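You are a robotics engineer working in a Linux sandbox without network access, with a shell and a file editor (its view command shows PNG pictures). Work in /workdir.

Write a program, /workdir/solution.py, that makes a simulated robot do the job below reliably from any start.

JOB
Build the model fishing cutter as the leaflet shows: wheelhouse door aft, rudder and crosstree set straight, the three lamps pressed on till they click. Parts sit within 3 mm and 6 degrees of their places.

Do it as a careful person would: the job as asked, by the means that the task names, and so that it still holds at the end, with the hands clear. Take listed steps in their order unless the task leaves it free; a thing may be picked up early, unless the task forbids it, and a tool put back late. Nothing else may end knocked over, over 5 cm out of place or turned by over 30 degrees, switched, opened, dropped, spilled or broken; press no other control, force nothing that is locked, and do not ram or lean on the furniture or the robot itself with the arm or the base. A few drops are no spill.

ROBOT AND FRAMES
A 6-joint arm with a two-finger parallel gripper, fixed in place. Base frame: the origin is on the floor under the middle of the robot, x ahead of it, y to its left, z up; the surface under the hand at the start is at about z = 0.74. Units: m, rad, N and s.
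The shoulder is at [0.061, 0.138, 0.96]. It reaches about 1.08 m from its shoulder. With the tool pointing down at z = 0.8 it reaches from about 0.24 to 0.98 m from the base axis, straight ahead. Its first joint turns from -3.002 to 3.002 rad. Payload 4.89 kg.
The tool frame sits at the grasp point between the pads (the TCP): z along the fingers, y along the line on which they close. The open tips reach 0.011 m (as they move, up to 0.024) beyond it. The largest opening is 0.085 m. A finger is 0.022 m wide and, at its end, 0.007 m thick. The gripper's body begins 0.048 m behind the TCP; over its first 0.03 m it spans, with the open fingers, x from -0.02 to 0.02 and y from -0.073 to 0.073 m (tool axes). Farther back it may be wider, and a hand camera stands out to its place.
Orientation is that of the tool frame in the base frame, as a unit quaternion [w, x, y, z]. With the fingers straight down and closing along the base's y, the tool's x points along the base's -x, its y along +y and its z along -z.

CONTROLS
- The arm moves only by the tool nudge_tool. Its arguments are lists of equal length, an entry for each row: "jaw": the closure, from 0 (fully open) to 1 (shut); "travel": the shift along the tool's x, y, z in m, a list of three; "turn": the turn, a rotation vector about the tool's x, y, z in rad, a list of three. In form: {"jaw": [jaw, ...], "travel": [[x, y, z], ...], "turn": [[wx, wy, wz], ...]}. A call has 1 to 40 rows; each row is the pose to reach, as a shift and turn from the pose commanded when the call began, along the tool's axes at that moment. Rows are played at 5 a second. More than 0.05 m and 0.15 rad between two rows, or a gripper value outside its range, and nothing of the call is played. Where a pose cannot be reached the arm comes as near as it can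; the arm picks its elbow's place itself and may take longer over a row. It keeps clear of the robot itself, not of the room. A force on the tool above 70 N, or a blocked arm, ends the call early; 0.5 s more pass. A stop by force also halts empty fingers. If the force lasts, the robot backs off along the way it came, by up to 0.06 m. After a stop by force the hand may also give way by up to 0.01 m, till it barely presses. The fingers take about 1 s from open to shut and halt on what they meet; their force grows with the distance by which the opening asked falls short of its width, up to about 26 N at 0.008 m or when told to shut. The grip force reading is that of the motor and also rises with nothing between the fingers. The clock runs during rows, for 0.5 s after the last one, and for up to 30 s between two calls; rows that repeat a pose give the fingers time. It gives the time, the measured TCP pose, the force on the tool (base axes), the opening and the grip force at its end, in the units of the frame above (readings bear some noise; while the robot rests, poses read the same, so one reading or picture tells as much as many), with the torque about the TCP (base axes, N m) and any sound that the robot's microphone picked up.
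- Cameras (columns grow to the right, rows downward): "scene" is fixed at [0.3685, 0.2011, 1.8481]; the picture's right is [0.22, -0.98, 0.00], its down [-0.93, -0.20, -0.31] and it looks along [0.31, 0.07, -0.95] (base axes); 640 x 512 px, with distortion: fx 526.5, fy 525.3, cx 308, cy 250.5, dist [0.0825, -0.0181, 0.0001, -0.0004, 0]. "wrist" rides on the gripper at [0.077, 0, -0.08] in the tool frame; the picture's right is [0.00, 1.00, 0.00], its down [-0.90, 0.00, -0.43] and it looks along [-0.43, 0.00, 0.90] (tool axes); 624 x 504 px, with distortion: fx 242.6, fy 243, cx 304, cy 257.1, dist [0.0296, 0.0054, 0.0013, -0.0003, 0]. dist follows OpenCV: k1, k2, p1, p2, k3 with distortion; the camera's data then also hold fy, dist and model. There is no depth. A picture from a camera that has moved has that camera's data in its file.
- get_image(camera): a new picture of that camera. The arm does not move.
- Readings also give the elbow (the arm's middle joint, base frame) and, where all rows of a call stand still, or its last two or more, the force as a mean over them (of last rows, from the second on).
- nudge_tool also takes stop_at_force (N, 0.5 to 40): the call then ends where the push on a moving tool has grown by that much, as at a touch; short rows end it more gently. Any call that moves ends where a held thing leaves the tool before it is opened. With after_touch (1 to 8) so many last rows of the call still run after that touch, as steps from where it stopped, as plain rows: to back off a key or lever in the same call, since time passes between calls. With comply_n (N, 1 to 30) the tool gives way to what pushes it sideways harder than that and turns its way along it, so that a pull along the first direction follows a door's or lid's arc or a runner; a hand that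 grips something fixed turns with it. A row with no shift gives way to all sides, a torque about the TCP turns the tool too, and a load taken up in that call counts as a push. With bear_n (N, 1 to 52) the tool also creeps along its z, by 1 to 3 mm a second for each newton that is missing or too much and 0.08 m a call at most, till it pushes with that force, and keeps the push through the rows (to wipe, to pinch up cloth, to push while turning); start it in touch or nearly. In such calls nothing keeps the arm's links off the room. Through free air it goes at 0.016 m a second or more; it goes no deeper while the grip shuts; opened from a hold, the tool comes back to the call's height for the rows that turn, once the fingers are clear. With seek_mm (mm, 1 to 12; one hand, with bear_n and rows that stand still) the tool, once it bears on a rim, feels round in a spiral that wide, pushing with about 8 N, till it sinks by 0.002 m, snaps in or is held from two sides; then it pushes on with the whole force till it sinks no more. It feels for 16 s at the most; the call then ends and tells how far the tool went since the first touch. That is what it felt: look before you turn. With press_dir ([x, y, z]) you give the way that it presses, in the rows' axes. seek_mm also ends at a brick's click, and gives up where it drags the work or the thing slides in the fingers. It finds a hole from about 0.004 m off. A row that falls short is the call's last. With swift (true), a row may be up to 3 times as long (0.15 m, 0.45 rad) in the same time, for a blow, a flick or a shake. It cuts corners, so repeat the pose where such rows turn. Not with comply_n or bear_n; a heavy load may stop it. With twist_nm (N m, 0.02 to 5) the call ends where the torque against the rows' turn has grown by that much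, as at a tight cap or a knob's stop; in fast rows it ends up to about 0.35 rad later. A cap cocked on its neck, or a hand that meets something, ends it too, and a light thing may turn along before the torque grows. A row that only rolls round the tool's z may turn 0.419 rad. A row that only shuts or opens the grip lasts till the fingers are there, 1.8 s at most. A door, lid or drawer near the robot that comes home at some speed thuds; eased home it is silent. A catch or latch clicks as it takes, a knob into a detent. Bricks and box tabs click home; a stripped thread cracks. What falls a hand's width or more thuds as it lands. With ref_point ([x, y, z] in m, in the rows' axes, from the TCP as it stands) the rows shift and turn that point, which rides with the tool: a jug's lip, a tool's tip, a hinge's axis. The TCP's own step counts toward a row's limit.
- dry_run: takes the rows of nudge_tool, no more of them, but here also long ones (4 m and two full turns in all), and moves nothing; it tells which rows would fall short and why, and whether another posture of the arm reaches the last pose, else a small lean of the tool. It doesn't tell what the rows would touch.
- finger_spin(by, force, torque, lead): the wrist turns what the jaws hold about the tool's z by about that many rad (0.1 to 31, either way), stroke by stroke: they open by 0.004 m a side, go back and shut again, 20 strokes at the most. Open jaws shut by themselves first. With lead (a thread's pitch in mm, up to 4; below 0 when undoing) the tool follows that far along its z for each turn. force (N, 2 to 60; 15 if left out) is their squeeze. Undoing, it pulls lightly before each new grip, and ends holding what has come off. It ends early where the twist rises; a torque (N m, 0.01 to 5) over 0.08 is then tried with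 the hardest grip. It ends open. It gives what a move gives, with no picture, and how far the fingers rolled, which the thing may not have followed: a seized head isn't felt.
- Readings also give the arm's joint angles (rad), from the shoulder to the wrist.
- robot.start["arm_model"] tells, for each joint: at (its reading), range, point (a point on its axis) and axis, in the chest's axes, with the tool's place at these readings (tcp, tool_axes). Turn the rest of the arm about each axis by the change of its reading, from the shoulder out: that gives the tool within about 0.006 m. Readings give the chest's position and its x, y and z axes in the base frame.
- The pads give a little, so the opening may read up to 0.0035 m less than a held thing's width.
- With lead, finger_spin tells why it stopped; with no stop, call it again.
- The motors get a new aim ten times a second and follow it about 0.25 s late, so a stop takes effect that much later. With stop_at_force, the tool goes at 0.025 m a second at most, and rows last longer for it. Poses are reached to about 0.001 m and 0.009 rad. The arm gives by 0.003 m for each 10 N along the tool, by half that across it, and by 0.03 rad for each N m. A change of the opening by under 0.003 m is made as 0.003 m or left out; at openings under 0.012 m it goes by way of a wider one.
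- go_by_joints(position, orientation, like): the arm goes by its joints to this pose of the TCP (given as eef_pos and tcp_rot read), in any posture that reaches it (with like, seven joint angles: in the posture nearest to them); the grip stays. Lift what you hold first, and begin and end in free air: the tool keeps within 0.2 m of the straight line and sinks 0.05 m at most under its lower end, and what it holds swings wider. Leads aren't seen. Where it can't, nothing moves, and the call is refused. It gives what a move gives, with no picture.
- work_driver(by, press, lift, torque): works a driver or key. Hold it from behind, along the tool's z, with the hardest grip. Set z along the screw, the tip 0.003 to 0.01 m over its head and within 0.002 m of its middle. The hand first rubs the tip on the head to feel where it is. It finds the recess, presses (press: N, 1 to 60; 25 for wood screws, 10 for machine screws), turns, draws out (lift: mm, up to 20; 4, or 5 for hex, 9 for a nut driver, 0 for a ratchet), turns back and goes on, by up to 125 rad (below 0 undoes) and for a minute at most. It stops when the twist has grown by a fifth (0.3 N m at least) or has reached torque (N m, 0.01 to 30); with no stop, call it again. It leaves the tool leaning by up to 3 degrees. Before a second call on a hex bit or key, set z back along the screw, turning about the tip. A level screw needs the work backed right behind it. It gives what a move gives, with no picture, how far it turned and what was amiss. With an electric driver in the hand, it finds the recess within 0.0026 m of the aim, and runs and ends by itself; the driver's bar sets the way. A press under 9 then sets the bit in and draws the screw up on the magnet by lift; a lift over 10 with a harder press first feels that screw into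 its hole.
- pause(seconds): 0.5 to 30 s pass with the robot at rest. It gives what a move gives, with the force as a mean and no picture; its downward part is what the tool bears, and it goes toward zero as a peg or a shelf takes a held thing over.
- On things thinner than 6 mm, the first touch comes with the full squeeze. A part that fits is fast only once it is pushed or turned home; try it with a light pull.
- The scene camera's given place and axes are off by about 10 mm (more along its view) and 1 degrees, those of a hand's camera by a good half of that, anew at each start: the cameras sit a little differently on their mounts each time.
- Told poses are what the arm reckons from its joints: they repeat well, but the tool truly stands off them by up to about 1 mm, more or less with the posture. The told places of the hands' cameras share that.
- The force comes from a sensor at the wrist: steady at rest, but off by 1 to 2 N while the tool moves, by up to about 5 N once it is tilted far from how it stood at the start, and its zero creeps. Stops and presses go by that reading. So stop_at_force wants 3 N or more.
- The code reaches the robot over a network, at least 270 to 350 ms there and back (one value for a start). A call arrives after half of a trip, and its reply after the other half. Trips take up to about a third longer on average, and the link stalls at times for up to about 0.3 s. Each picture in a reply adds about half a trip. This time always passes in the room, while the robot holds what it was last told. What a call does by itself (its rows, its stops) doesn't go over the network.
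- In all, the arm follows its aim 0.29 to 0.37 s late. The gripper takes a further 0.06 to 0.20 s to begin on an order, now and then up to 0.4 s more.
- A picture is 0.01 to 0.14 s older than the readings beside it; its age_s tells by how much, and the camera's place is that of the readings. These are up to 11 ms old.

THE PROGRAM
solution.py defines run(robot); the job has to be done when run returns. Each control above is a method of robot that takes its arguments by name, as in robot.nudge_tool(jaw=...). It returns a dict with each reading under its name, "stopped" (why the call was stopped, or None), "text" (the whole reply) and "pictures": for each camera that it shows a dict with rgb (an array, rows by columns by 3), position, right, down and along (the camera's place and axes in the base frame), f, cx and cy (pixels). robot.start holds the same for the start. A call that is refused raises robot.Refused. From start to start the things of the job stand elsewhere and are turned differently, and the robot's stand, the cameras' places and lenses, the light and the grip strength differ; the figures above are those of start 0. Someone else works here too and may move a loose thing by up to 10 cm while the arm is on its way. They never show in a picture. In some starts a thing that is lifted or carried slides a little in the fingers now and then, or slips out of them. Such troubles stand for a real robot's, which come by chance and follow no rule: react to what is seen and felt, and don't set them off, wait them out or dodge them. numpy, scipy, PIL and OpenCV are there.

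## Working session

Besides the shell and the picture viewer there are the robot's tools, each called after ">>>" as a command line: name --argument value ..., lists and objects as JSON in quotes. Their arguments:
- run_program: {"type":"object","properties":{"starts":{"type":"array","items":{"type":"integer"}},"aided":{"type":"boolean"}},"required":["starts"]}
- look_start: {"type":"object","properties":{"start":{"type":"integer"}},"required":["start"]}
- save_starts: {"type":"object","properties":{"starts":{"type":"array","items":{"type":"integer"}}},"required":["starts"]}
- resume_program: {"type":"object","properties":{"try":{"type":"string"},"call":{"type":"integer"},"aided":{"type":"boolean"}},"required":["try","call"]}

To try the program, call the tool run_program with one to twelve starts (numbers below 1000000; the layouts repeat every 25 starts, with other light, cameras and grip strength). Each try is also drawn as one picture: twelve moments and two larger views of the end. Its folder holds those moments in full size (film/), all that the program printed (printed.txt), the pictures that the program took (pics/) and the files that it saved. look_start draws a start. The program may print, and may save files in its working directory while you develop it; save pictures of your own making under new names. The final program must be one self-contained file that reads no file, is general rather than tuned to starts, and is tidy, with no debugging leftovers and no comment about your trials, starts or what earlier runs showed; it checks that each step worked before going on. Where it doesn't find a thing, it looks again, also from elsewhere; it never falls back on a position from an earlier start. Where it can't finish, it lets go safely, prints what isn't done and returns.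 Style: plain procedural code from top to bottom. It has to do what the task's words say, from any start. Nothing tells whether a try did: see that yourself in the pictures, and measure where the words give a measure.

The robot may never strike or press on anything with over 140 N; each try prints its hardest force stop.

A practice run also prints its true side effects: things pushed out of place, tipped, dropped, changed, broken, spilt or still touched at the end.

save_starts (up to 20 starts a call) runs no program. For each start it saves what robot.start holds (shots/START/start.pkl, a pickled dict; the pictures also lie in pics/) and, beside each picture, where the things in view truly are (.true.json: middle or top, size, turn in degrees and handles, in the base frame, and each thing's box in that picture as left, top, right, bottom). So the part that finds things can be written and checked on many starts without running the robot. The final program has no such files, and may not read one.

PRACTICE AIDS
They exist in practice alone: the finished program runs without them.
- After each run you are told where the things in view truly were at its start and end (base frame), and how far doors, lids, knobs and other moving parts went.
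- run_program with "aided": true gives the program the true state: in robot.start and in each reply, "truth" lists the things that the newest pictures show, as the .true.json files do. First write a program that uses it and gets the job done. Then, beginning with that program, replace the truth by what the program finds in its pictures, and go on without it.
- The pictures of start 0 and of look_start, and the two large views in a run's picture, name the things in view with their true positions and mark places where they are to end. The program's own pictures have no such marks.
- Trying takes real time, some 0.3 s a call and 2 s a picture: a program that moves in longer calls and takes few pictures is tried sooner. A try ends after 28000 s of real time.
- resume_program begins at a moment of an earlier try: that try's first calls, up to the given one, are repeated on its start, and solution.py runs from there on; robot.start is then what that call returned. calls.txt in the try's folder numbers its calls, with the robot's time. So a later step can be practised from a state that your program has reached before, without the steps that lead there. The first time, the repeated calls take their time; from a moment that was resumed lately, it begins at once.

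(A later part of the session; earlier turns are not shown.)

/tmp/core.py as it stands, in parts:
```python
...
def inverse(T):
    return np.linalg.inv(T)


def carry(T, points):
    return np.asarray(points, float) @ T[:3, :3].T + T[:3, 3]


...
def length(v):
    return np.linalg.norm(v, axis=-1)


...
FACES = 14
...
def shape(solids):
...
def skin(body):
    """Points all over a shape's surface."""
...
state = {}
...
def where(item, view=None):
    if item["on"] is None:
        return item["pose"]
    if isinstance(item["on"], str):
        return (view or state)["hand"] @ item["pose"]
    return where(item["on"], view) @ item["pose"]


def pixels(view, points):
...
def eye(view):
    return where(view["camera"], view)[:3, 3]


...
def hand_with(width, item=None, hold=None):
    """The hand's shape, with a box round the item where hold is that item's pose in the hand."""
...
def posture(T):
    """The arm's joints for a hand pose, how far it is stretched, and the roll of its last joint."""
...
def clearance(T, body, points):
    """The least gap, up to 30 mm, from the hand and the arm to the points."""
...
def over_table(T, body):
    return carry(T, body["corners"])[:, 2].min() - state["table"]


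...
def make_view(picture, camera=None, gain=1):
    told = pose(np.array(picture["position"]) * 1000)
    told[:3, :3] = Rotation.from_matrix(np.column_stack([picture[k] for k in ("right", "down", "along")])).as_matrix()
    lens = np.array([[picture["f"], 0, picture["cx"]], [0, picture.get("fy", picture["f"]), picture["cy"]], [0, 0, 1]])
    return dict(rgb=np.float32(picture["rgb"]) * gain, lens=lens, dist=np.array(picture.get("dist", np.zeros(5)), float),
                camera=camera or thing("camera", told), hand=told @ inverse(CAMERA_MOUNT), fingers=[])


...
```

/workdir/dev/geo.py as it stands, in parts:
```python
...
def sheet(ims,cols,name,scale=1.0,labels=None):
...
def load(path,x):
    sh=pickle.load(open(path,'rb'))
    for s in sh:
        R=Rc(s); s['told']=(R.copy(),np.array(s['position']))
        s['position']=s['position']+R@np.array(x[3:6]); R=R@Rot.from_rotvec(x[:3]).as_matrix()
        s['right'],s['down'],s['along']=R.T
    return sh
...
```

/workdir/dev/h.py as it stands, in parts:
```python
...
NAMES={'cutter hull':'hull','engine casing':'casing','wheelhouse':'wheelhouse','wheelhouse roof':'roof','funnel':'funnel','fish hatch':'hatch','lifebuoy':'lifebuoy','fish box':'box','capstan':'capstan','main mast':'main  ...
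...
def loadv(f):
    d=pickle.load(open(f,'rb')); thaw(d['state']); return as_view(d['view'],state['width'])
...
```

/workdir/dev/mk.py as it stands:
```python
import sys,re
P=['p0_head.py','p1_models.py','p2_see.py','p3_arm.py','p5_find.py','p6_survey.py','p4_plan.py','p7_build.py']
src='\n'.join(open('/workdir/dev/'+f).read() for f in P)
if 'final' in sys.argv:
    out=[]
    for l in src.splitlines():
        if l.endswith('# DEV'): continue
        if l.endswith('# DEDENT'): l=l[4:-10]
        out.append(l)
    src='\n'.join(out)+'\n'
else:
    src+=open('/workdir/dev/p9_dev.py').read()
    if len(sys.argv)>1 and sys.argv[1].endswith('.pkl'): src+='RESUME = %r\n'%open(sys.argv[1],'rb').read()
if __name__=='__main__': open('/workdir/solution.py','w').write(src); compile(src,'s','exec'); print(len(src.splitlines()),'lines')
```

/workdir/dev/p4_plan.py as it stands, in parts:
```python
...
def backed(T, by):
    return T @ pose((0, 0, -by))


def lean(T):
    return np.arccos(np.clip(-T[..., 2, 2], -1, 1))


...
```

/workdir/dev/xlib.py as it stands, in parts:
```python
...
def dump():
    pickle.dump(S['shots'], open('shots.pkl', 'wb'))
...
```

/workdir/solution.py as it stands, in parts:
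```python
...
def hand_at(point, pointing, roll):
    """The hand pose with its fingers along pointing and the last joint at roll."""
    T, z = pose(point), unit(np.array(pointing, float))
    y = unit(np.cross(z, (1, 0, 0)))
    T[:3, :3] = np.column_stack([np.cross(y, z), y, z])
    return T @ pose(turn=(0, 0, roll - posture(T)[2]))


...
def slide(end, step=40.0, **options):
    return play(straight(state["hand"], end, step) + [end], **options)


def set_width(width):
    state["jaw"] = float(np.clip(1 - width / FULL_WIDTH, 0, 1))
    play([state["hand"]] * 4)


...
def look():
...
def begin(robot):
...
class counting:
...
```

```bash
cd /workdir/dev; cat >> h.py <<'EOF'
NAMES['masthead lamp']='yellow lamp'
def bbox_mid(t):
    c=t['shape']['corners']; return (c.min(0)+c.max(0))/2
def truth_of(d,t,view=None):
    m=carry(where(t,view),bbox_mid(t))
    c=[u for u in d['truth'] or [] if NAMES.get(u['name'])==t['kind']]
    if not c: return None
    u=min(c,key=lambda u:length(np.array(u['centre'])*1000-m)); return np.array(u['centre'])*1000-m,u
EOF
cat > t17.py <<'EOF'
exec(open('h.py').read())
for r in sys.argv[1:]:
    print(r); seen=set()
    for f in sorted(glob.glob('/workdir/runs/%s/o*_hover_*.jpg'%r)):
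        n=f.split('/')[-1][1:5]; vf='/workdir/runs/%s/v%s.pkl'%(r,n)
        d=pickle.load(open(vf,'rb')); v=loadv(vf); it=state['held']; tr=truth_of(d,it,v); h=truth_of(d,state['kit']['hull'])
        if tr is None: print(n,it['kind'],'-'); continue
        print(n,it['kind'],'err',tr[0].round(1),'hand',(tr[0]@v['hand'][:3,:3]).round(1),'tilt',tr[1]['tilt'],'lean',round(np.degrees(lean(v['hand']))),'hull',h and h[0].round(1)[:2])
EOF
python t17.py 010_start0 010_start3 010_start11
```

```text
010_start0
0031 casing err [ 0.2 -1.4  0.1] hand [-0.3 -1.4 -0.1] tilt 0 lean 0 hull [ 1.6 -0.8]
0047 rudder err [-0.  -1.8 -0.4] hand [-0.   1.8  0.4] tilt 1 lean 23 hull [ 1.3 -1.1]
0081 wheelhouse err [-0.1 -1.5  0.1] hand [-1.  -0.1  1.1] tilt 0 lean 52 hull [ 1.1 -2.1]
0095 wheelhouse err [ 0.2 -0.9 -5. ] hand [ 0.4 -0.8  5. ] tilt 0 lean 7 hull [ 1.1 -2.1]
0109 funnel err [ 0.3 -0.7  0.5] hand [-0.2 -0.8 -0.5] tilt 0 lean 0 hull [ 0.8 -1.2]
0123 roof err [-0.3 -1.  -4.1] hand [ 0.8 -1.   4. ] tilt 0 lean 7 hull [ 1.  -1.2]
0153 green lamp err [ 0.2 -0.8  1.6] hand [-0.4 -0.6 -1.7] tilt 94 lean 8 hull [ 1.7 -1. ]
0167 green lamp -
0191 red lamp err [-0.1 -1.1  1.6] hand [ 1.2  0.4 -1.5] tilt 86 lean 8 hull [ 1.9 -0.7]
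0207 red lamp err [ 0.4 -1.3  0. ] hand [ 0.5 -1.1 -0.4] tilt 0 lean 30 hull [ 1.9 -0.7]
0231 hatch err [-0.1 -1.2  0.7] hand [ 0.2 -1.1 -0.7] tilt 0 lean 0 hull [ 1.9 -0.7]
0258 box err [-0.4 -1.2 -0.6] hand [ 0.4 -1.2  0.6] tilt 0 lean 7 hull [ 2.1 -1. ]
0273 capstan err [-0.2 -0.8 -0. ] hand [ 0.6 -0.6  0. ] tilt 1 lean 0 hull [ 1.5 -1.1]
0282 capstan err [ 7.7  3.5 -6.4] hand [-7.3 -1.4  7.5] tilt 2 lean 8 hull [ 0.8 -0.9]
0291 capstan err [ 5.9  1.5 -6.4] hand [-4.6 -2.   7.2] tilt 1 lean 9 hull [ 1.1 -2.1]
0299 capstan err [ 5.1  2.2 -5.5] hand [-4.6 -1.   6.2] tilt 1 lean 9 hull [ 1.5 -1.5]
0314 box err [ 0.6 -0.9 -0.4] hand [-0.5 -0.9  0.4] tilt 1 lean 1 hull [ 2.  -1.4]
0328 lifebuoy err [ 0.1 -1.7 -1.2] hand [ 0.5 -1.6  1.2] tilt 1 lean 1 hull [ 1.5 -1.5]
0342 mizzen mast err [ 0.4 -1.5  1.6] hand [-0.7 -1.5 -1.5] tilt 1 lean 15 hull [ 1.8 -1.6]
0356 main mast err [ 0.6 -0.6 -0.1] hand [-0.4 -0.8  0.2] tilt 1 lean 8 hull [ 1.2 -1.5]
0363 main mast err [ 2.8 -1.2  0.4] hand [-2.2 -2.1 -0. ] tilt 2 lean 10 hull [ 1.6 -1.2]
0370 main mast err [ 3.3 -0.8 -1. ] hand [-2.4 -1.9  1.7] tilt 4 lean 15 hull [ 1.7 -1.3]
0385 flag err [-1.2  1.1  1.2] hand [ 0.5  1.2 -1.6] tilt 2 lean 22 hull [ 1.8 -1.2]
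0392 flag err [-8.4 -0.2 -3.5] hand [9.1 0.4 0.6] tilt 5 lean 19 hull [ 1.4 -1.4]
0406 crosstree err [ 0.4 -0.9  0.6] hand [-0.3 -0.9 -0.6] tilt 0 lean 0 hull [ 1.6 -1.6]
0420 yellow lamp -
010_start3
0033 casing err [-2.  -1.4 -0.5] hand [-2.4 -0.4  0.6] tilt 1 lean 1 hull [-1.3 -0.1]
0048 rudder err [-2.3  0.1 -1. ] hand [1.6 1.7 1. ] tilt 2 lean 0 hull [-1.2 -0.1]
0064 wheelhouse err [-1.8 -1.  -0.7] hand [-2.  -0.5  0.7] tilt 0 lean 0 hull [-1.6 -0.6]
0078 funnel err [-2.  -1.4 -1.5] hand [-1.8 -1.6  1.5] tilt 1 lean 1 hull [-1.4 -0.1]
0092 roof err [-2.  -1.1 -0.3] hand [-2.1 -0.7  0.3] tilt 0 lean 0 hull [-1.3 -0.2]
0125 green lamp -
0149 red lamp err [-1.6 -0.2 -1. ] hand [-0.5 -0.6  1.7] tilt 4 lean 38 hull [-0.9 -0.1]
0172 hatch err [-2.  -0.9  0.7] hand [-2.  -0.9 -0.7] tilt 1 lean 0 hull [-1.7 -0.3]
0186 box err [-2.1 -0.5 -1.2] hand [-1.6 -1.2  1.4] tilt 1 lean 8 hull [-1.5  0.2]
0201 capstan err [-2.5 -0.2 -1. ] hand [-0.8 -2.4  1. ] tilt 0 lean 0 hull [-1.6  0.1]
0216 box err [-1.7 -0.6 -1. ] hand [ 1.  -1.5  0.9] tilt 0 lean 8 hull [-1.2  0. ]
0231 lifebuoy err [-2.2 -0.3 -1.8] hand [-0.2 -2.3  1.8] tilt 1 lean 1 hull [-0.9 -0.2]
0274 lifebuoy err [-1.7 -0.5 -2. ] hand [-0.4 -1.7  2. ] tilt 1 lean 1 hull [-1.  0.]
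0289 mizzen mast err [1.9 1.9 1.6] hand [-2.7 -0.1 -1.6] tilt 4 lean 0 hull [-1.2 -0.2]
0303 main mast err [-2.1 -0.4 -0.9] hand [ 0.2 -2.1  0.9] tilt 1 lean 1 hull [-1.3 -0.3]
0317 flag err [-1.7 -2.4 -0. ] hand [ 2.9 -0.4  0.1] tilt 1 lean 1 hull [-1.   0.2]
0333 crosstree err [-1.5 -0.3 -1.4] hand [-1.2 -0.9  1.4] tilt 1 lean 1 hull [-1.5  0.2]
0357 yellow lamp -
0486 yellow lamp -
010_start11
0047 casing err [-0.8  0.1  1.2] hand [ 0.1 -0.8 -1.2] tilt 0 lean 0 hull [-0.4  1.9]
0062 rudder err [-0.4  1.2  1.9] hand [ 1.2 -0.4 -1.9] tilt 1 lean 0 hull [-0.7  1.8]
0076 wheelhouse err [-1.2  0.3  0.9] hand [ 0.3 -1.2 -0.9] tilt 0 lean 0 hull [-0.5  2.5]
0090 funnel err [-0.5  0.9  0.6] hand [ 1.   0.  -0.6] tilt 0 lean 0 hull [-0.6  1.9]
0104 roof err [-0.8  1.4  0.5] hand [ 1.4 -0.8 -0.5] tilt 0 lean 1 hull [-0.8  1.9]
0119 green lamp -
0133 green lamp -
0158 red lamp err [-0.6  1.5  1.7] hand [ 0.1 -0.8 -2.2] tilt 1 lean 38 hull [-1.5  1.5]
0182 red lamp err [-0.8  0.1  1.1] hand [ 0.8 -0.3 -1.1] tilt 1 lean 0 hull [-0.9  1.3]
0205 hatch err [-0.4  1.6  2.2] hand [ 1.6 -0.2 -2.2] tilt 0 lean 0 hull [-1.   1.6]
0219 box err [-0.7 -0.2  0.3] hand [-0.1 -0.7 -0.3] tilt 0 lean 0 hull [-1.1  1.6]
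0233 capstan err [-1.1  0.1  0.9] hand [ 0.7 -0.9 -0.9] tilt 1 lean 0 hull [-1.   1.6]
0247 box err [-1.   1.   0.9] hand [ 1.1 -0.9 -0.9] tilt 1 lean 1 hull [-1.1  1.6]
0261 lifebuoy err [-1.   0.1  0.9] hand [ 1.1 -0.3 -0.8] tilt 0 lean 8 hull [-0.9  1.5]
0275 mizzen mast err [-0.9  1.4  2.8] hand [ 1.5 -0.8 -2.8] tilt 1 lean 0 hull [-1.2  1.6]
0290 main mast err [ 0.   0.3 -0.3] hand [0.1 0.2 0.3] tilt 0 lean 0 hull [-0.6  1.1]
0304 flag err [-0.9  0.2  2.8] hand [ 0.2 -0.9 -2.8] tilt 1 lean 2 hull [-1.   1.7]
0318 crosstree err [-0.6  1.   0.9] hand [ 1.  -0.6 -0.9] tilt 0 lean 0 hull [-0.4  0.8]
0332 yellow lamp -
0346 yellow lamp -
```

```bash
cd /workdir/dev; python lv.py 010_start0 411 470 f | cut -c1-170; cat > t18.py <<'EOF'
exec(open('h.py').read())
r=sys.argv[1]; last={}
for f in sorted(glob.glob('/workdir/runs/%s/v*.pkl'%r)):
    d=pickle.load(open(f,'rb')); out=[]
    for u in d['truth']:
        k=u['name']
        if k=='fish box': continue
        x=np.r_[np.array(u['centre'])*1000,u['yaw'],u['tilt']]
        if k in last and k in sys.argv[2:] and np.abs(x-last[k]).max()>1.5: out.append((k,x.round().tolist()))
        last[k]=x
    if out: print(f[-8:-4],out)
EOF
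python t18.py 010_start0 "cutter hull" "danish flag" "masthead lamp"
```

```text
411  base hull 0.9 [0.2 0.05 0.08 0. 0. -0.01]
411  placed crosstree 0.84 [-0.32 0.46 0.36 0.12 -0.89 -0.18]
411 == crosstree attempt 1
411  off seat [0.56 0.36 0.02 0.] False
411 == yellow lamp attempt 0
411  off seat [382.38 -203.85 1.58 0.] False
411  plan True ((6.87), 14.6, 'lean', ([60., 30.]), ([494.21, 45.48, 747.22, 75.88, 50.85, 29.48])) cpu 1429
411  go [553. 0. 788.] height 1028 spare 2.0 [20, -6]
412  play 23 [0.8 0.3 -1.2] [-2.4 0.6 -1.1] 29.6
413  close yellow lamp 0.69 [0.13 -0.04 0.13 -0.45 1.67 0.]
414  play 3 [-0.4 0.2 0.4] [-2.1 0.8 -1.6] 29.6
415  play 7 {'saf': 6} [0.4 -0.1 -0.4] [-1.9 0.3 -1.5] 29.6
416  play 4 [0.1 -0.1 0.1] [-1.8 0.7 -1.8] 14.8
417  play 6 [-0.2 0. 0.3] [-2.7 1.4 -2.1] 14.8
417  go [642. 383. 1028.] height 828 spare 1.8 [-4, 20]
418  play 30 [-1.2 0.3 -0.1] [0.3 -1.8 0.2] 14.8
419  play 4 [0.2 -0.5 -0.1] [0.3 -0.9 0.] 14.8
420  base hull 0.89 [0.03 0.11 -0.12 0. 0. -0.03]
420  carrier main mast 0.63 [95.02 0.61 82.88 0.4 1.05 45.09]
420  hover yellow lamp 0.44 [-0.61 0.07 0.19 -0.02 -0.07 0.01] 0.7
420  slid? 0.64 [-2.92 -0.04 3.92 -0.19 -0.84 1.07]
421  play 3 [0.7 0.4 0.] [0.3 -1.5 0.5] 14.8
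422  play 22 {'saf': 4} [-0.3 0.3 14.] [0.4 -2. 1.4] 14.8 stopped in row 12: F
422  lowered [-0.33 0.26 7.6] 4
423  play 2 {'bear_n': 8, 'seek_mm': 3} [0.2 -2.7 -0.4] [0.4 -0.9 7.4] 14.8
423  sought [0.23 -2.24 7.46]
424  play 11 {'saf': 4} [0.4 -0.1 13.2] [0.3 -1.9 0.4] 14.8 stopped in row 3: F
424  lowered [0.47 -2.32 7.09] 4
425  play 2 {'bear_n': 8, 'seek_mm': 3} [-1.8 -0.1 -1.4] [-0.1 -1.6 7.7] 14.8
425  sought [-1.31 -2.29 5.74]
426  play 12 {'saf': 4} [-0.4 -0.3 -0.7] [-0.1 -1.9 6.4] 14.8
426  lowered [-1.55 -2.75 -6.93] 4
427  play 10 {'saf': 25} [-0.5 0.1 -3.6] [-0.3 -1.7 0.5] 14.8
427  lowered [-2.29 -2.82 -20.72] 25
428  play 4 [0. 0. 0.] [0.3 -1.3 1.] 24.0 ['heard: thud'] thud
429  play 6 [0.3 -0. -0.2] [0.1 -1.3 -0.6] 24.0
430  base hull 0.86 [-0.07 -0.07 0.15 0. 0. 0.02]
430  placed yellow lamp 0.15 [0.26 -0.94 0.82 0.15 0.15 -0.]
430 !! mishap: the yellow lamp did not stay
431  play 5 [0. -0.1 -0.1] [0.1 -1.2 0.] 24.0
431 == yellow lamp attempt 1
431  go [660. 401. 990.] height 990 spare 10.0 [20, 20]
432  play 20 [-0.1 0.4 0.6] [-0.3 -0.2 -0.1] 84.8
433  play 8 [0.3 -0.5 -0.8] [-0.8 -0.1 -0.6] 84.8
434  go [693. 325. 976.] height 976 spare 1.9 [20, 20]
435  play 20 [-0.5 0.2 -0.1] [-1.1 0.8 -0.5] 84.8
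436  go [578. 334. 968.] height 998 spare 10.0 [20, 20]
437  play 35 [-0. -0.3 0.1] [0.4 -1.1 -0.4] 84.8
438  go [618. 464. 974.] height 998 spare 10.0 [20, 20]
439  play 40 [-0.1 -0.2 -0.4] [0.3 -1.2 -0.7] 84.8
440  play 2 [-0.3 0.7 0.8] [-0.1 -1.4 -0.8] 84.8
441  locate yellow lamp 0.75 [633.92 369.42 821.36 -1.05 2.14 -138.34]
441  off seat [31.63 -130.41 0.05 0.] False
441  plan False None cpu 1599
441 !! mishap: there is no room to grip the yellow lamp
442  play 4 [-0.2 0. -0.9] [0.2 -1.3 -0.7] 84.8
442 == yellow lamp attempt 2
442  go [640. 379. 990.] height 990 spare 1.9 [20, 20]
443  play 35 [0.6 0.1 0.2] [0.1 -0.5 -0.8] 84.8
444  play 35 [-0.3 -0.2 0.5] [-0.5 0. -1.] 84.8
445  play 18 [0.5 -0.4 -0.5] [-0.1 0.6 -1.] 84.8
446  go [673. 303. 976.] height 976 spare 10.0 [20, 20]
447  play 20 [-0.4 0.2 0.3] [-0.8 1. -1.] 84.8
448  go [557. 313. 968.] height 968 spare 2.0 [20, 20]
449  play 32 [0.4 0.5 -0.3] [0. -1. 0.] 84.8
450  go [598. 442. 974.] height 998 spare 10.0 [20, 20]
451  play 40 [0.2 -0.2 -0.1] [-0.4 -1.1 -0.5] 84.8
452  play 2 [0.3 -0.3 0.] [-0.7 -1.4 -0.6] 84.8
453  stock hull 3 0.54
453  locate yellow lamp 0.81 [635.17 370.43 821.24 0.16 -5.17 128.92]
453  off seat [29.94 -130.55 0.07 0.] False
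453  plan False None cpu 1653
453 !! mishap: there is no room to grip the yellow lamp
454  play 4 [0. 0.1 0.2] [0.1 -1.3 -0.8] 84.8
454 == yellow lamp attempt 3
454  go [641. 380. 990.] height 990 spare 1.3 [20, 20]
455  play 35 [-0.7 -0. -0.2] [-0.8 -0.4 -0.7] 84.8
456  play 35 [0.4 -0. 0.1] [-1.1 -0.1 -1.] 84.8
457  play 18 [-0.5 -0.7 0.5] [-0.4 0.1 -0.4] 84.8
458  go [674. 304. 976.] height 976 spare 10.0 [20, 20]
459  play 20 [-0.3 0.2 -0.4] [-1. 1.1 -1.5] 84.8
460  go [558. 314. 968.] height 968 spare 1.3 [20, 20]
461  play 33 [0.1 0.2 0.3] [0.4 -1.4 -0.4] 84.8
462  go [600. 443. 974.] height 998 spare 10.0 [20, 20]
463  play 40 [-0. -0.3 -1.] [-0.4 -1.3 -0.6] 84.8
464  play 2 [-0.1 -0.2 0.2] [-0.8 -1. -0.6] 84.8
465  locate yellow lamp 0.77 [635. 370.25 821.41 -0.7 -5.06 136.42]
465  off seat [30.01 -130.38 0.06 0.] False
465  plan False None cpu 1704
465 !! mishap: there is no room to grip the yellow lamp
466  play 5 [0.4 0. -0.] [-0.2 -0.9 -0.9] 84.8
466 == yellow lamp attempt 4
466  go [641. 380. 990.] height 990 spare 1.4 [20, 20]
467  play 35 [-0.4 0.4 -0.] [-0.5 -0.6 -0.6] 84.8
468  play 35 [0.5 -0.1 0.4] [-0.8 -0.3 -0.9] 84.8
469  play 18 [-0.4 0.6 -0.4] [-0.1 0.3 -1.] 84.8
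470  go [674. 304. 976.] height 976 spare 10.0 [20, 20]
0053 [('cutter hull', [755.0, 378.0, 821.0, 177.0, 0.0])]
0137 [('cutter hull', [754.0, 398.0, 821.0, -176.0, 0.0])]
0342 [('danish flag', [630.0, 648.0, 782.0, -117.0, 3.0])]
0385 [('danish flag', [923.0, 411.0, 986.0, -168.0, 2.0])]
0392 [('danish flag', [917.0, 410.0, 981.0, -168.0, 5.0])]
0397 [('danish flag', [898.0, 424.0, 848.0, 93.0, 107.0])]
```

```bash
cd /workdir/dev; python lv.py 010_start0 128 134 f | cut -c1-170;  python lv.py 010_start3 97 106 f | cut -c1-170; python lv.py 010_start3 338 340 f | cut -c1-170; cat > /tmp/x.py <<'EOF'
exec(open('h.py').read())
ims=[]
for r,n,name in (('010_start0',130,'green lamp'),('010_start3',100,'green lamp'),('010_start3',350,'yellow lamp')):
    v=loadv('/workdir/runs/%s/v%04d.pkl'%(r,n)); ims.append(v['raw']); it=state['kit'][name]
    for back in (0,-14,-28,-50):
        T=backed(state['hand'],back); j=posture(T)[0]
        print(r,back,[(k,round(clearance(T,hand_with(30),carry(where(t),skin(t['shape']))),1)) for k,t in state['kit'].items() if clearance(T,hand_with(30),carry(where(t),skin(t['shape'])))<25], round(over_table(T,hand_with(30))), (j[:,2]-state['table']).round(), round(posture(T)[2],2))
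    print(j.round())
sheet(ims,2,'a.png')
EOF
python /tmp/x.py
```

```text
128  base hull 0.83 [-0.22 -0.2 -0.13 0. 0. 0.02]
128  placed roof 0.82 [-0.58 -0.03 -0.04 0.26 -0.11 0.65]
128 == roof attempt 1
128  off seat [0.58 -0.04 0. 0.01] False
128 == green lamp attempt 0
128  off seat [357.94 -143.96 1.57 0.] False
128  plan True ((13.18), 14.6, 'lean', ([37., 52.]), ([530.08, 242.7 , 747.22, -8.41, 117.17, 115.35])) cpu 405
128  go [537. 300. 807.] height 867 spare 0.9 [20, 0]
129  play 29 [-0.1 1.1 1.8] [-0.7 -0.5 4.1] 29.2
130  close green lamp 0.55 [-1.98 -1.11 -0.53 -0.68 2.53 0.]
131  play 3 [0.7 7.8 13.8] [-12.1 10.8 36.1] 29.2
132  play 11 {'saf': 6} [0.8 20.3 28.5] [-1.3 -1.4 -0.6] 29.2 stopped in row 3: F
133  play 3 [-2.5 0.7 -0.5] [-10.6 -3.3 -1.] 29.2
133 !! mishap: the fingers missed the green lamp
134  play 5 [2.4 -0.3 0.9] [-0.9 -1.1 -1.1] 29.2
134 == green lamp attempt 1
134  go [539. 251. 990.] height 837 spare 4.1 [17, 20]
97  base hull 0.88 [-0.24 -0.1 -0.04 0. 0. -0.03]
97  placed roof 0.94 [-0.03 0.2 -0.6 -0.28 0.43 -0.29]
97 == roof attempt 1
97  off seat [0.2 -0.6 0.01 0.01] False
97 == green lamp attempt 0
97  off seat [226.18 -144.1 1.57 0.] False
97  plan True ((7.99), 14.6, 'lean', ([52., 37.]), ([498.76, -295.4 , 747.98, 58.88, 74.87, 57.08])) cpu 330
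97  go [568. -297. 796.] height 886 spare 1.7 [20, -1]
98  play 28 [-0.6 0.4 -0.5] [-1.4 -1.6 0.5] 29.6
99  play 8 [0.3 -0.4 0.6] [-2.5 -1.9 4.8] 29.6
100  close green lamp 0.6 [0.31 0.04 0.31 -0.43 1.62 0.]
101  play 3 [-0.5 0.2 0.6] [-2.7 -1.6 6.6] 29.6
102  play 7 {'saf': 6} [-0.3 0.2 -0.9] [-1.6 -1.7 1.1] 29.6
103  play 4 [0. 0.1 0.] [-1.6 -1.3 1.1] 0.0
104  play 4 [0. -0.1 0.] [-1.6 -1.6 1.2] 30.0
105  play 6 [-0.3 -0. 0.2] [-2. -1.7 0.9] 30.0
105 !! mishap: the fingers missed the green lamp
106  play 5 [0.4 -0.2 0.] [-1.7 -1.4 0.4] 30.0
106 == green lamp attempt 1
106  go [510. -297. 991.] height 826 spare 10.0 [20, 20]
338  base hull 0.89 [-0.13 -0. 0.01 0. 0. -0.]
338  placed crosstree 0.96 [-0.52 -0.16 -0.44 0.13 -0.93 0.25]
338 == crosstree attempt 1
338  off seat [0.54 -0.44 0.02 0.] False
338 == yellow lamp attempt 0
338  off seat [294.9 -199.18 1.59 0.] False
338  plan True ((6.91), 14.6, 'lean', ([60., 31.]), ([477.31, -389.26, 747.98, 90.98, -15.93, -38.94])) cpu 991
338  go [435. -450. 789.] height 879 spare 0.7 [20, -8]
339  play 19 [1.2 0. 12.9] [-2.3 1.7 -2.4] 29.3 stopped in row 19: the force on the tool passed its limit at 70 N (the readings are from after the stop)
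339 !! mishap: the hand did not reach the part
340  play 5 [-0.4 -0.1 0.6] [-2.5 1.3 -2.7] 29.3
340 == yellow lamp attempt 1
340  off seat [294.9 -199.18 1.59 0.] False
340  plan True ((6.91), 14.6, 'lean', ([60., 31.]), ([477.31, -389.26, 747.98, 90.98, -15.93, -38.94])) cpu 995
340  go [435. -450. 789.] height 789 spare 2.0 [6, -11]
010_start0 0 [('hull', np.float64(3.3))] 43 [220. 556. 556. 304. 304. 263.] -0.81
010_start0 -14 [('hull', np.float64(3.3)), ('green lamp', np.float64(21.9)), ('hatch', np.float64(21.2))] 32 [220. 555. 555. 292. 292. 251.] -0.82
010_start0 -28 [('hull', np.float64(3.3)), ('green lamp', np.float64(14.1)), ('hatch', np.float64(18.3))] 21 [220. 553. 553. 280. 280. 240.] -0.83
010_start0 -50 [('hull', np.float64(3.3)), ('green lamp', np.float64(7.6)), ('hatch', np.float64(15.3))] 3 [220. 549. 549. 262. 262. 223.] -0.85
[[  -5.  122.  960.]
 [ 232.  249. 1289.]
 [ 297.  127. 1289.]
 [ 532.  254. 1002.]
 [ 468.  372. 1002.]
 [ 550.  415.  963.]]
010_start3 0 [('rack', np.float64(7.3))] 33 [219. 473. 473. 279. 279. 205.] -0.37
010_start3 -14 [('rack', np.float64(7.3)), ('green lamp', np.float64(20.1)), ('red lamp', np.float64(17.8))] 24 [219. 477. 477. 270. 270. 196.] -0.37
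010_start3 -28 [('rack', np.float64(7.3)), ('green lamp', np.float64(12.2)), ('red lamp', np.float64(16.3))] 15 [219. 481. 481. 261. 261. 188.] -0.38
010_start3 -50 [('rack', np.float64(7.3)), ('green lamp', np.float64(7.1)), ('red lamp', np.float64(11.9))] 2 [219. 485. 485. 247. 247. 174.] -0.39
[[ 139.  113.  960.]
 [ 411.  -78. 1226.]
 [ 331. -191. 1226.]
 [ 586. -370.  988.]
 [ 663. -260.  988.]
 [ 719. -300.  915.]]
010_start3 0 [('hull', np.float64(4.9)), ('crosstree', np.float64(12.6))] 27 [219. 522. 522. 251. 251. 177.] 0.47
010_start3 -14 [('hull', np.float64(7.1)), ('crosstree', np.float64(14.0)), ('yellow lamp', np.float64(18.1))] 20 [219. 521. 521. 243. 243. 170.] 0.49
010_start3 -28 [('hull', np.float64(9.3)), ('crosstree', np.float64(17.1)), ('yellow lamp', np.float64(9.1))] 12 [219. 521. 521. 235. 235. 162.] 0.5
010_start3 -50 [('hull', np.float64(14.4)), ('crosstree', np.float64(24.1)), ('yellow lamp', np.float64(5.2))] 1 [219. 519. 519. 222. 222. 151.] 0.52
[[ 194.   33.  960.]
 [ 266. -260. 1260.]
 [ 132. -293. 1260.]
 [ 192. -542.  963.]
 [ 323. -511.  963.]
 [ 339. -578.  892.]]
```

View /workdir/v/a.png

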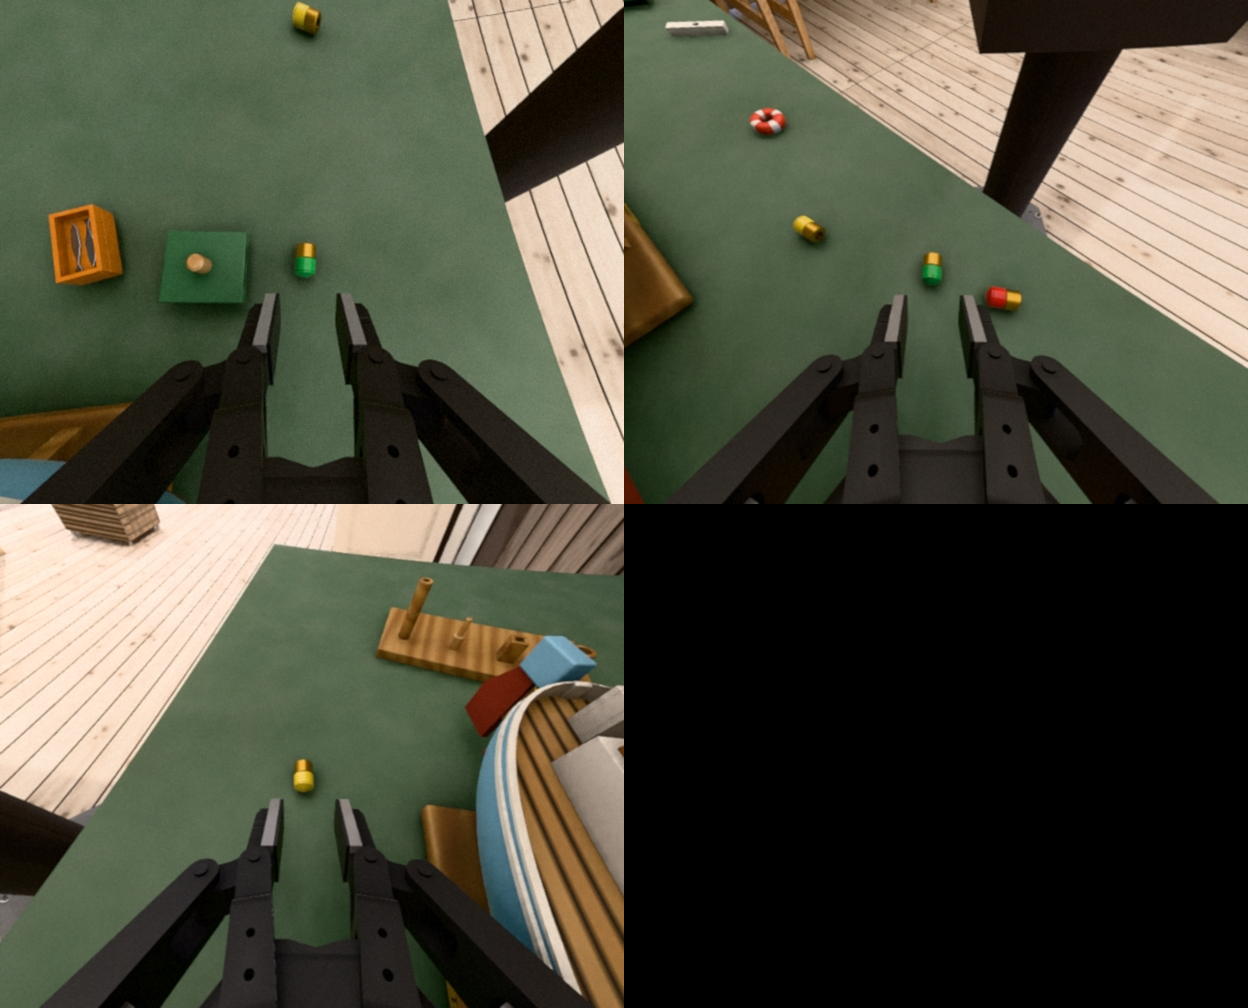

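```bash
cd /workdir/dev; cat > /tmp/x.py <<'EOF'
exec(open('h.py').read())
for r,n,name,ob in (('010_start0',130,'green lamp','hull'),('010_start3',100,'green lamp','rack'),('010_start3',350,'yellow lamp','hull')):
    v=loadv('/workdir/runs/%s/v%04d.pkl'%(r,n)); T=state['hand']
    print(r,n,'up in hand',T[2,:3].round(2))
    for k,t in state['kit'].items():
        pts=carry(inverse(T),carry(where(t),skin(t['shape']))); b=hand_with(30)
        g=(pts@b['planes'].reshape(-1,4)[:,:3].T+b['planes'].reshape(-1,4)[:,3]).reshape(len(pts),-1,FACES).max(2)
        for j in range(g.shape[1]):
            i=g[:,j].argmin()
            if g[i,j]<14: print('  ',k,'solid',j,round(g[i,j],1),pts[i].round(),'own',skin(t['shape'])[i].round())
EOF
python /tmp/x.py; ls ../runs/010_start3/film; grep -n -E "^ *(33[89]|34[0-9])\b" ../runs/010_start3/calls.txt | cut -c1-150 | head
```

```text
010_start0 130 up in hand [ 0.6  -0.01 -0.8 ]
   hull solid 9 3.3 [-45.  -8. -83.] own [200.   4. 108.]
010_start3 100 up in hand [ 0.79 -0.   -0.62]
   rack solid 9 7.3 [-49.  -8. -89.] own [   3. -175.   71.]
010_start3 350 up in hand [ 0.85  0.04 -0.53]
   hull solid 6 4.9 [-11.  65. -73.] own [-29. -62.  81.]
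00_0s.png
01_53s.png
02_160s.png
03_234s.png
04_337s.png
05_495s.png
06_801s.png
07_1123s.png
08_1397s.png
09_1637s.png
10_2059s.png
11_2315s.png
338:338 1051.2 s get_image
339:339 1056.7 s nudge_tool
340:340 1058.7 s nudge_tool
341:341 1060.6 s nudge_tool
342:342 1062.4 s nudge_tool
343:343 1063.8 s nudge_tool
344:344 1065.8 s nudge_tool
345:345 1067.4 s nudge_tool
346:346 1069.2 s nudge_tool
347:347 1070.8 s nudge_tool
```

```bash
cd /workdir/dev; python - <<'EOF'
import sys; sys.argv=['x']
import mk
src=mk.src+'''
def run(robot):
    robot = counting(robot); begin(robot); out=[]
    look()
    pic=robot.start["pictures"]["scene"]; cam=np.array(pic["position"])*1000; along=np.array(pic["along"])
    centre=cam+along*470+np.array([120,0,0])
    for roll,width in ((0,85),(np.pi/2,85),(np.pi/2,30),(np.pi/2,0),(-np.pi/2,15),(2.8,15)):
        T=hand_at(centre,(0.96,0,0.28),roll)
        slide(hand_at(np.r_[650,140,1300],(0.7,0,-0.7),roll)) if not out else None
        slide(T); set_width(width)
        out.append((state["hand"].copy(),state["width"],robot.get_image(camera="scene")["pictures"]["scene"]))
    pickle.dump(out,open("hand.pkl","wb"))
'''
open('/workdir/solution.py','w').write(src)
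EOF
```

```text
(no output)
```

>>> run_program --starts '[0]' --aided true

```text
start 0: the program ran to its end; ended at 43 s after 21 calls; force stops 0; side effects: none; picture: runs/011_start0/film.png
truly, at the start (base frame, m): cutter hull middle [0.755, 0.38, 0.821], turned 176.0 degrees; engine casing middle [0.637, 0.015, 0.76], turned -71.0 degrees; wheelhouse middle [0.496, -0.161, 0.76], turned -70.0 degrees; wheelhouse roof middle [0.481, 0.147, 0.744], turned -123.0 degrees; funnel middle [0.718, 0.127, 0.764], turned 99.0 degrees; fish hatch middle [0.603, 0.249, 0.755], turned -98.0 degrees; lifebuoy middle [0.557, 0.495, 0.745], turned 173.0 degrees; fish box middle [0.683, 0.224, 0.751], turned 9.0 degrees; fish box middle [0.74, -0.069, 0.751], turned -19.0 degrees; capstan middle [0.459, 0.483, 0.752], turned -68.0 degrees; main mast middle [0.72, 0.582, 0.822], turned -117.0 degrees; crosstree middle [0.465, -0.065, 0.744], turned -79.0 degrees; mizzen mast middle [0.684, 0.638, 0.82], turned -117.0 degrees; danish flag middle [0.627, 0.649, 0.782], turned -117.0 degrees; rudder middle [0.577, 0.677, 0.792], turned -117.0 degrees; red side lamp middle [0.637, 0.503, 0.747], turned -118.0 degrees
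truly, at the end (base frame, m): cutter hull middle [0.755, 0.38, 0.821], turned 176.0 degrees; engine casing middle [0.637, 0.015, 0.76], turned -71.0 degrees; wheelhouse middle [0.496, -0.161, 0.76], turned -70.0 degrees; funnel middle [0.718, 0.127, 0.764], turned 99.0 degrees; lifebuoy middle [0.557, 0.495, 0.745], turned 173.0 degrees; fish box middle [0.74, -0.069, 0.751], turned -19.0 degrees; capstan middle [0.459, 0.483, 0.752], turned -68.0 degrees; main mast middle [0.72, 0.582, 0.822], turned -117.0 degrees; crosstree middle [0.465, -0.065, 0.744], turned -79.0 degrees; mizzen mast middle [0.684, 0.638, 0.82], turned -117.0 degrees; danish flag middle [0.627, 0.649, 0.782], turned -117.0 degrees; rudder middle [0.577, 0.677, 0.792], turned -117.0 degrees; red side lamp middle [0.637, 0.503, 0.747], turned -118.0 degrees
```

```bash
cd /workdir/dev; cat > t19.py <<'EOF'
exec(open('h.py').read())
out=pickle.load(open('/workdir/runs/011_start0/hand.pkl','rb')); ims=[]
for T,w,pic in out[:4]:
    v=make_view(pic); b=hand_with(w); k=2.4
    c=pixels(v,carry(T,(0,0,-90))); lo=(c-150).astype(int); lo=np.maximum(lo,0)
    im=cv2.resize(np.clip(pic['rgb'][lo[1]:lo[1]+300,lo[0]:lo[0]+300]/255.,0,1)**0.55*255,None,fx=k,fy=k,interpolation=cv2.INTER_CUBIC).clip(0,255).astype(np.uint8).copy()
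    for so in b['solids']:
        q=((pixels(v,carry(T,so['corners']))-lo+0.5)*k).astype(np.int32)
        cv2.polylines(im,[cv2.convexHull(q)],True,(255,0,0),1,cv2.LINE_AA)
    ims.append(cv2.resize(im,(720,720)) if im.shape[:2]==(720,720) else np.pad(im,((0,720-im.shape[0]),(0,720-im.shape[1]),(0,0)))); print(w,carry(inverse(T),eye(v)).round())
sheet(ims,2,'a.png')
EOF
python t19.py
```

```text
85.2 [-504.    6. -124.]
85.2 [   7.  503. -128.]
30.0 [  10.  504. -129.]
0.0 [   4.  503. -128.]
```

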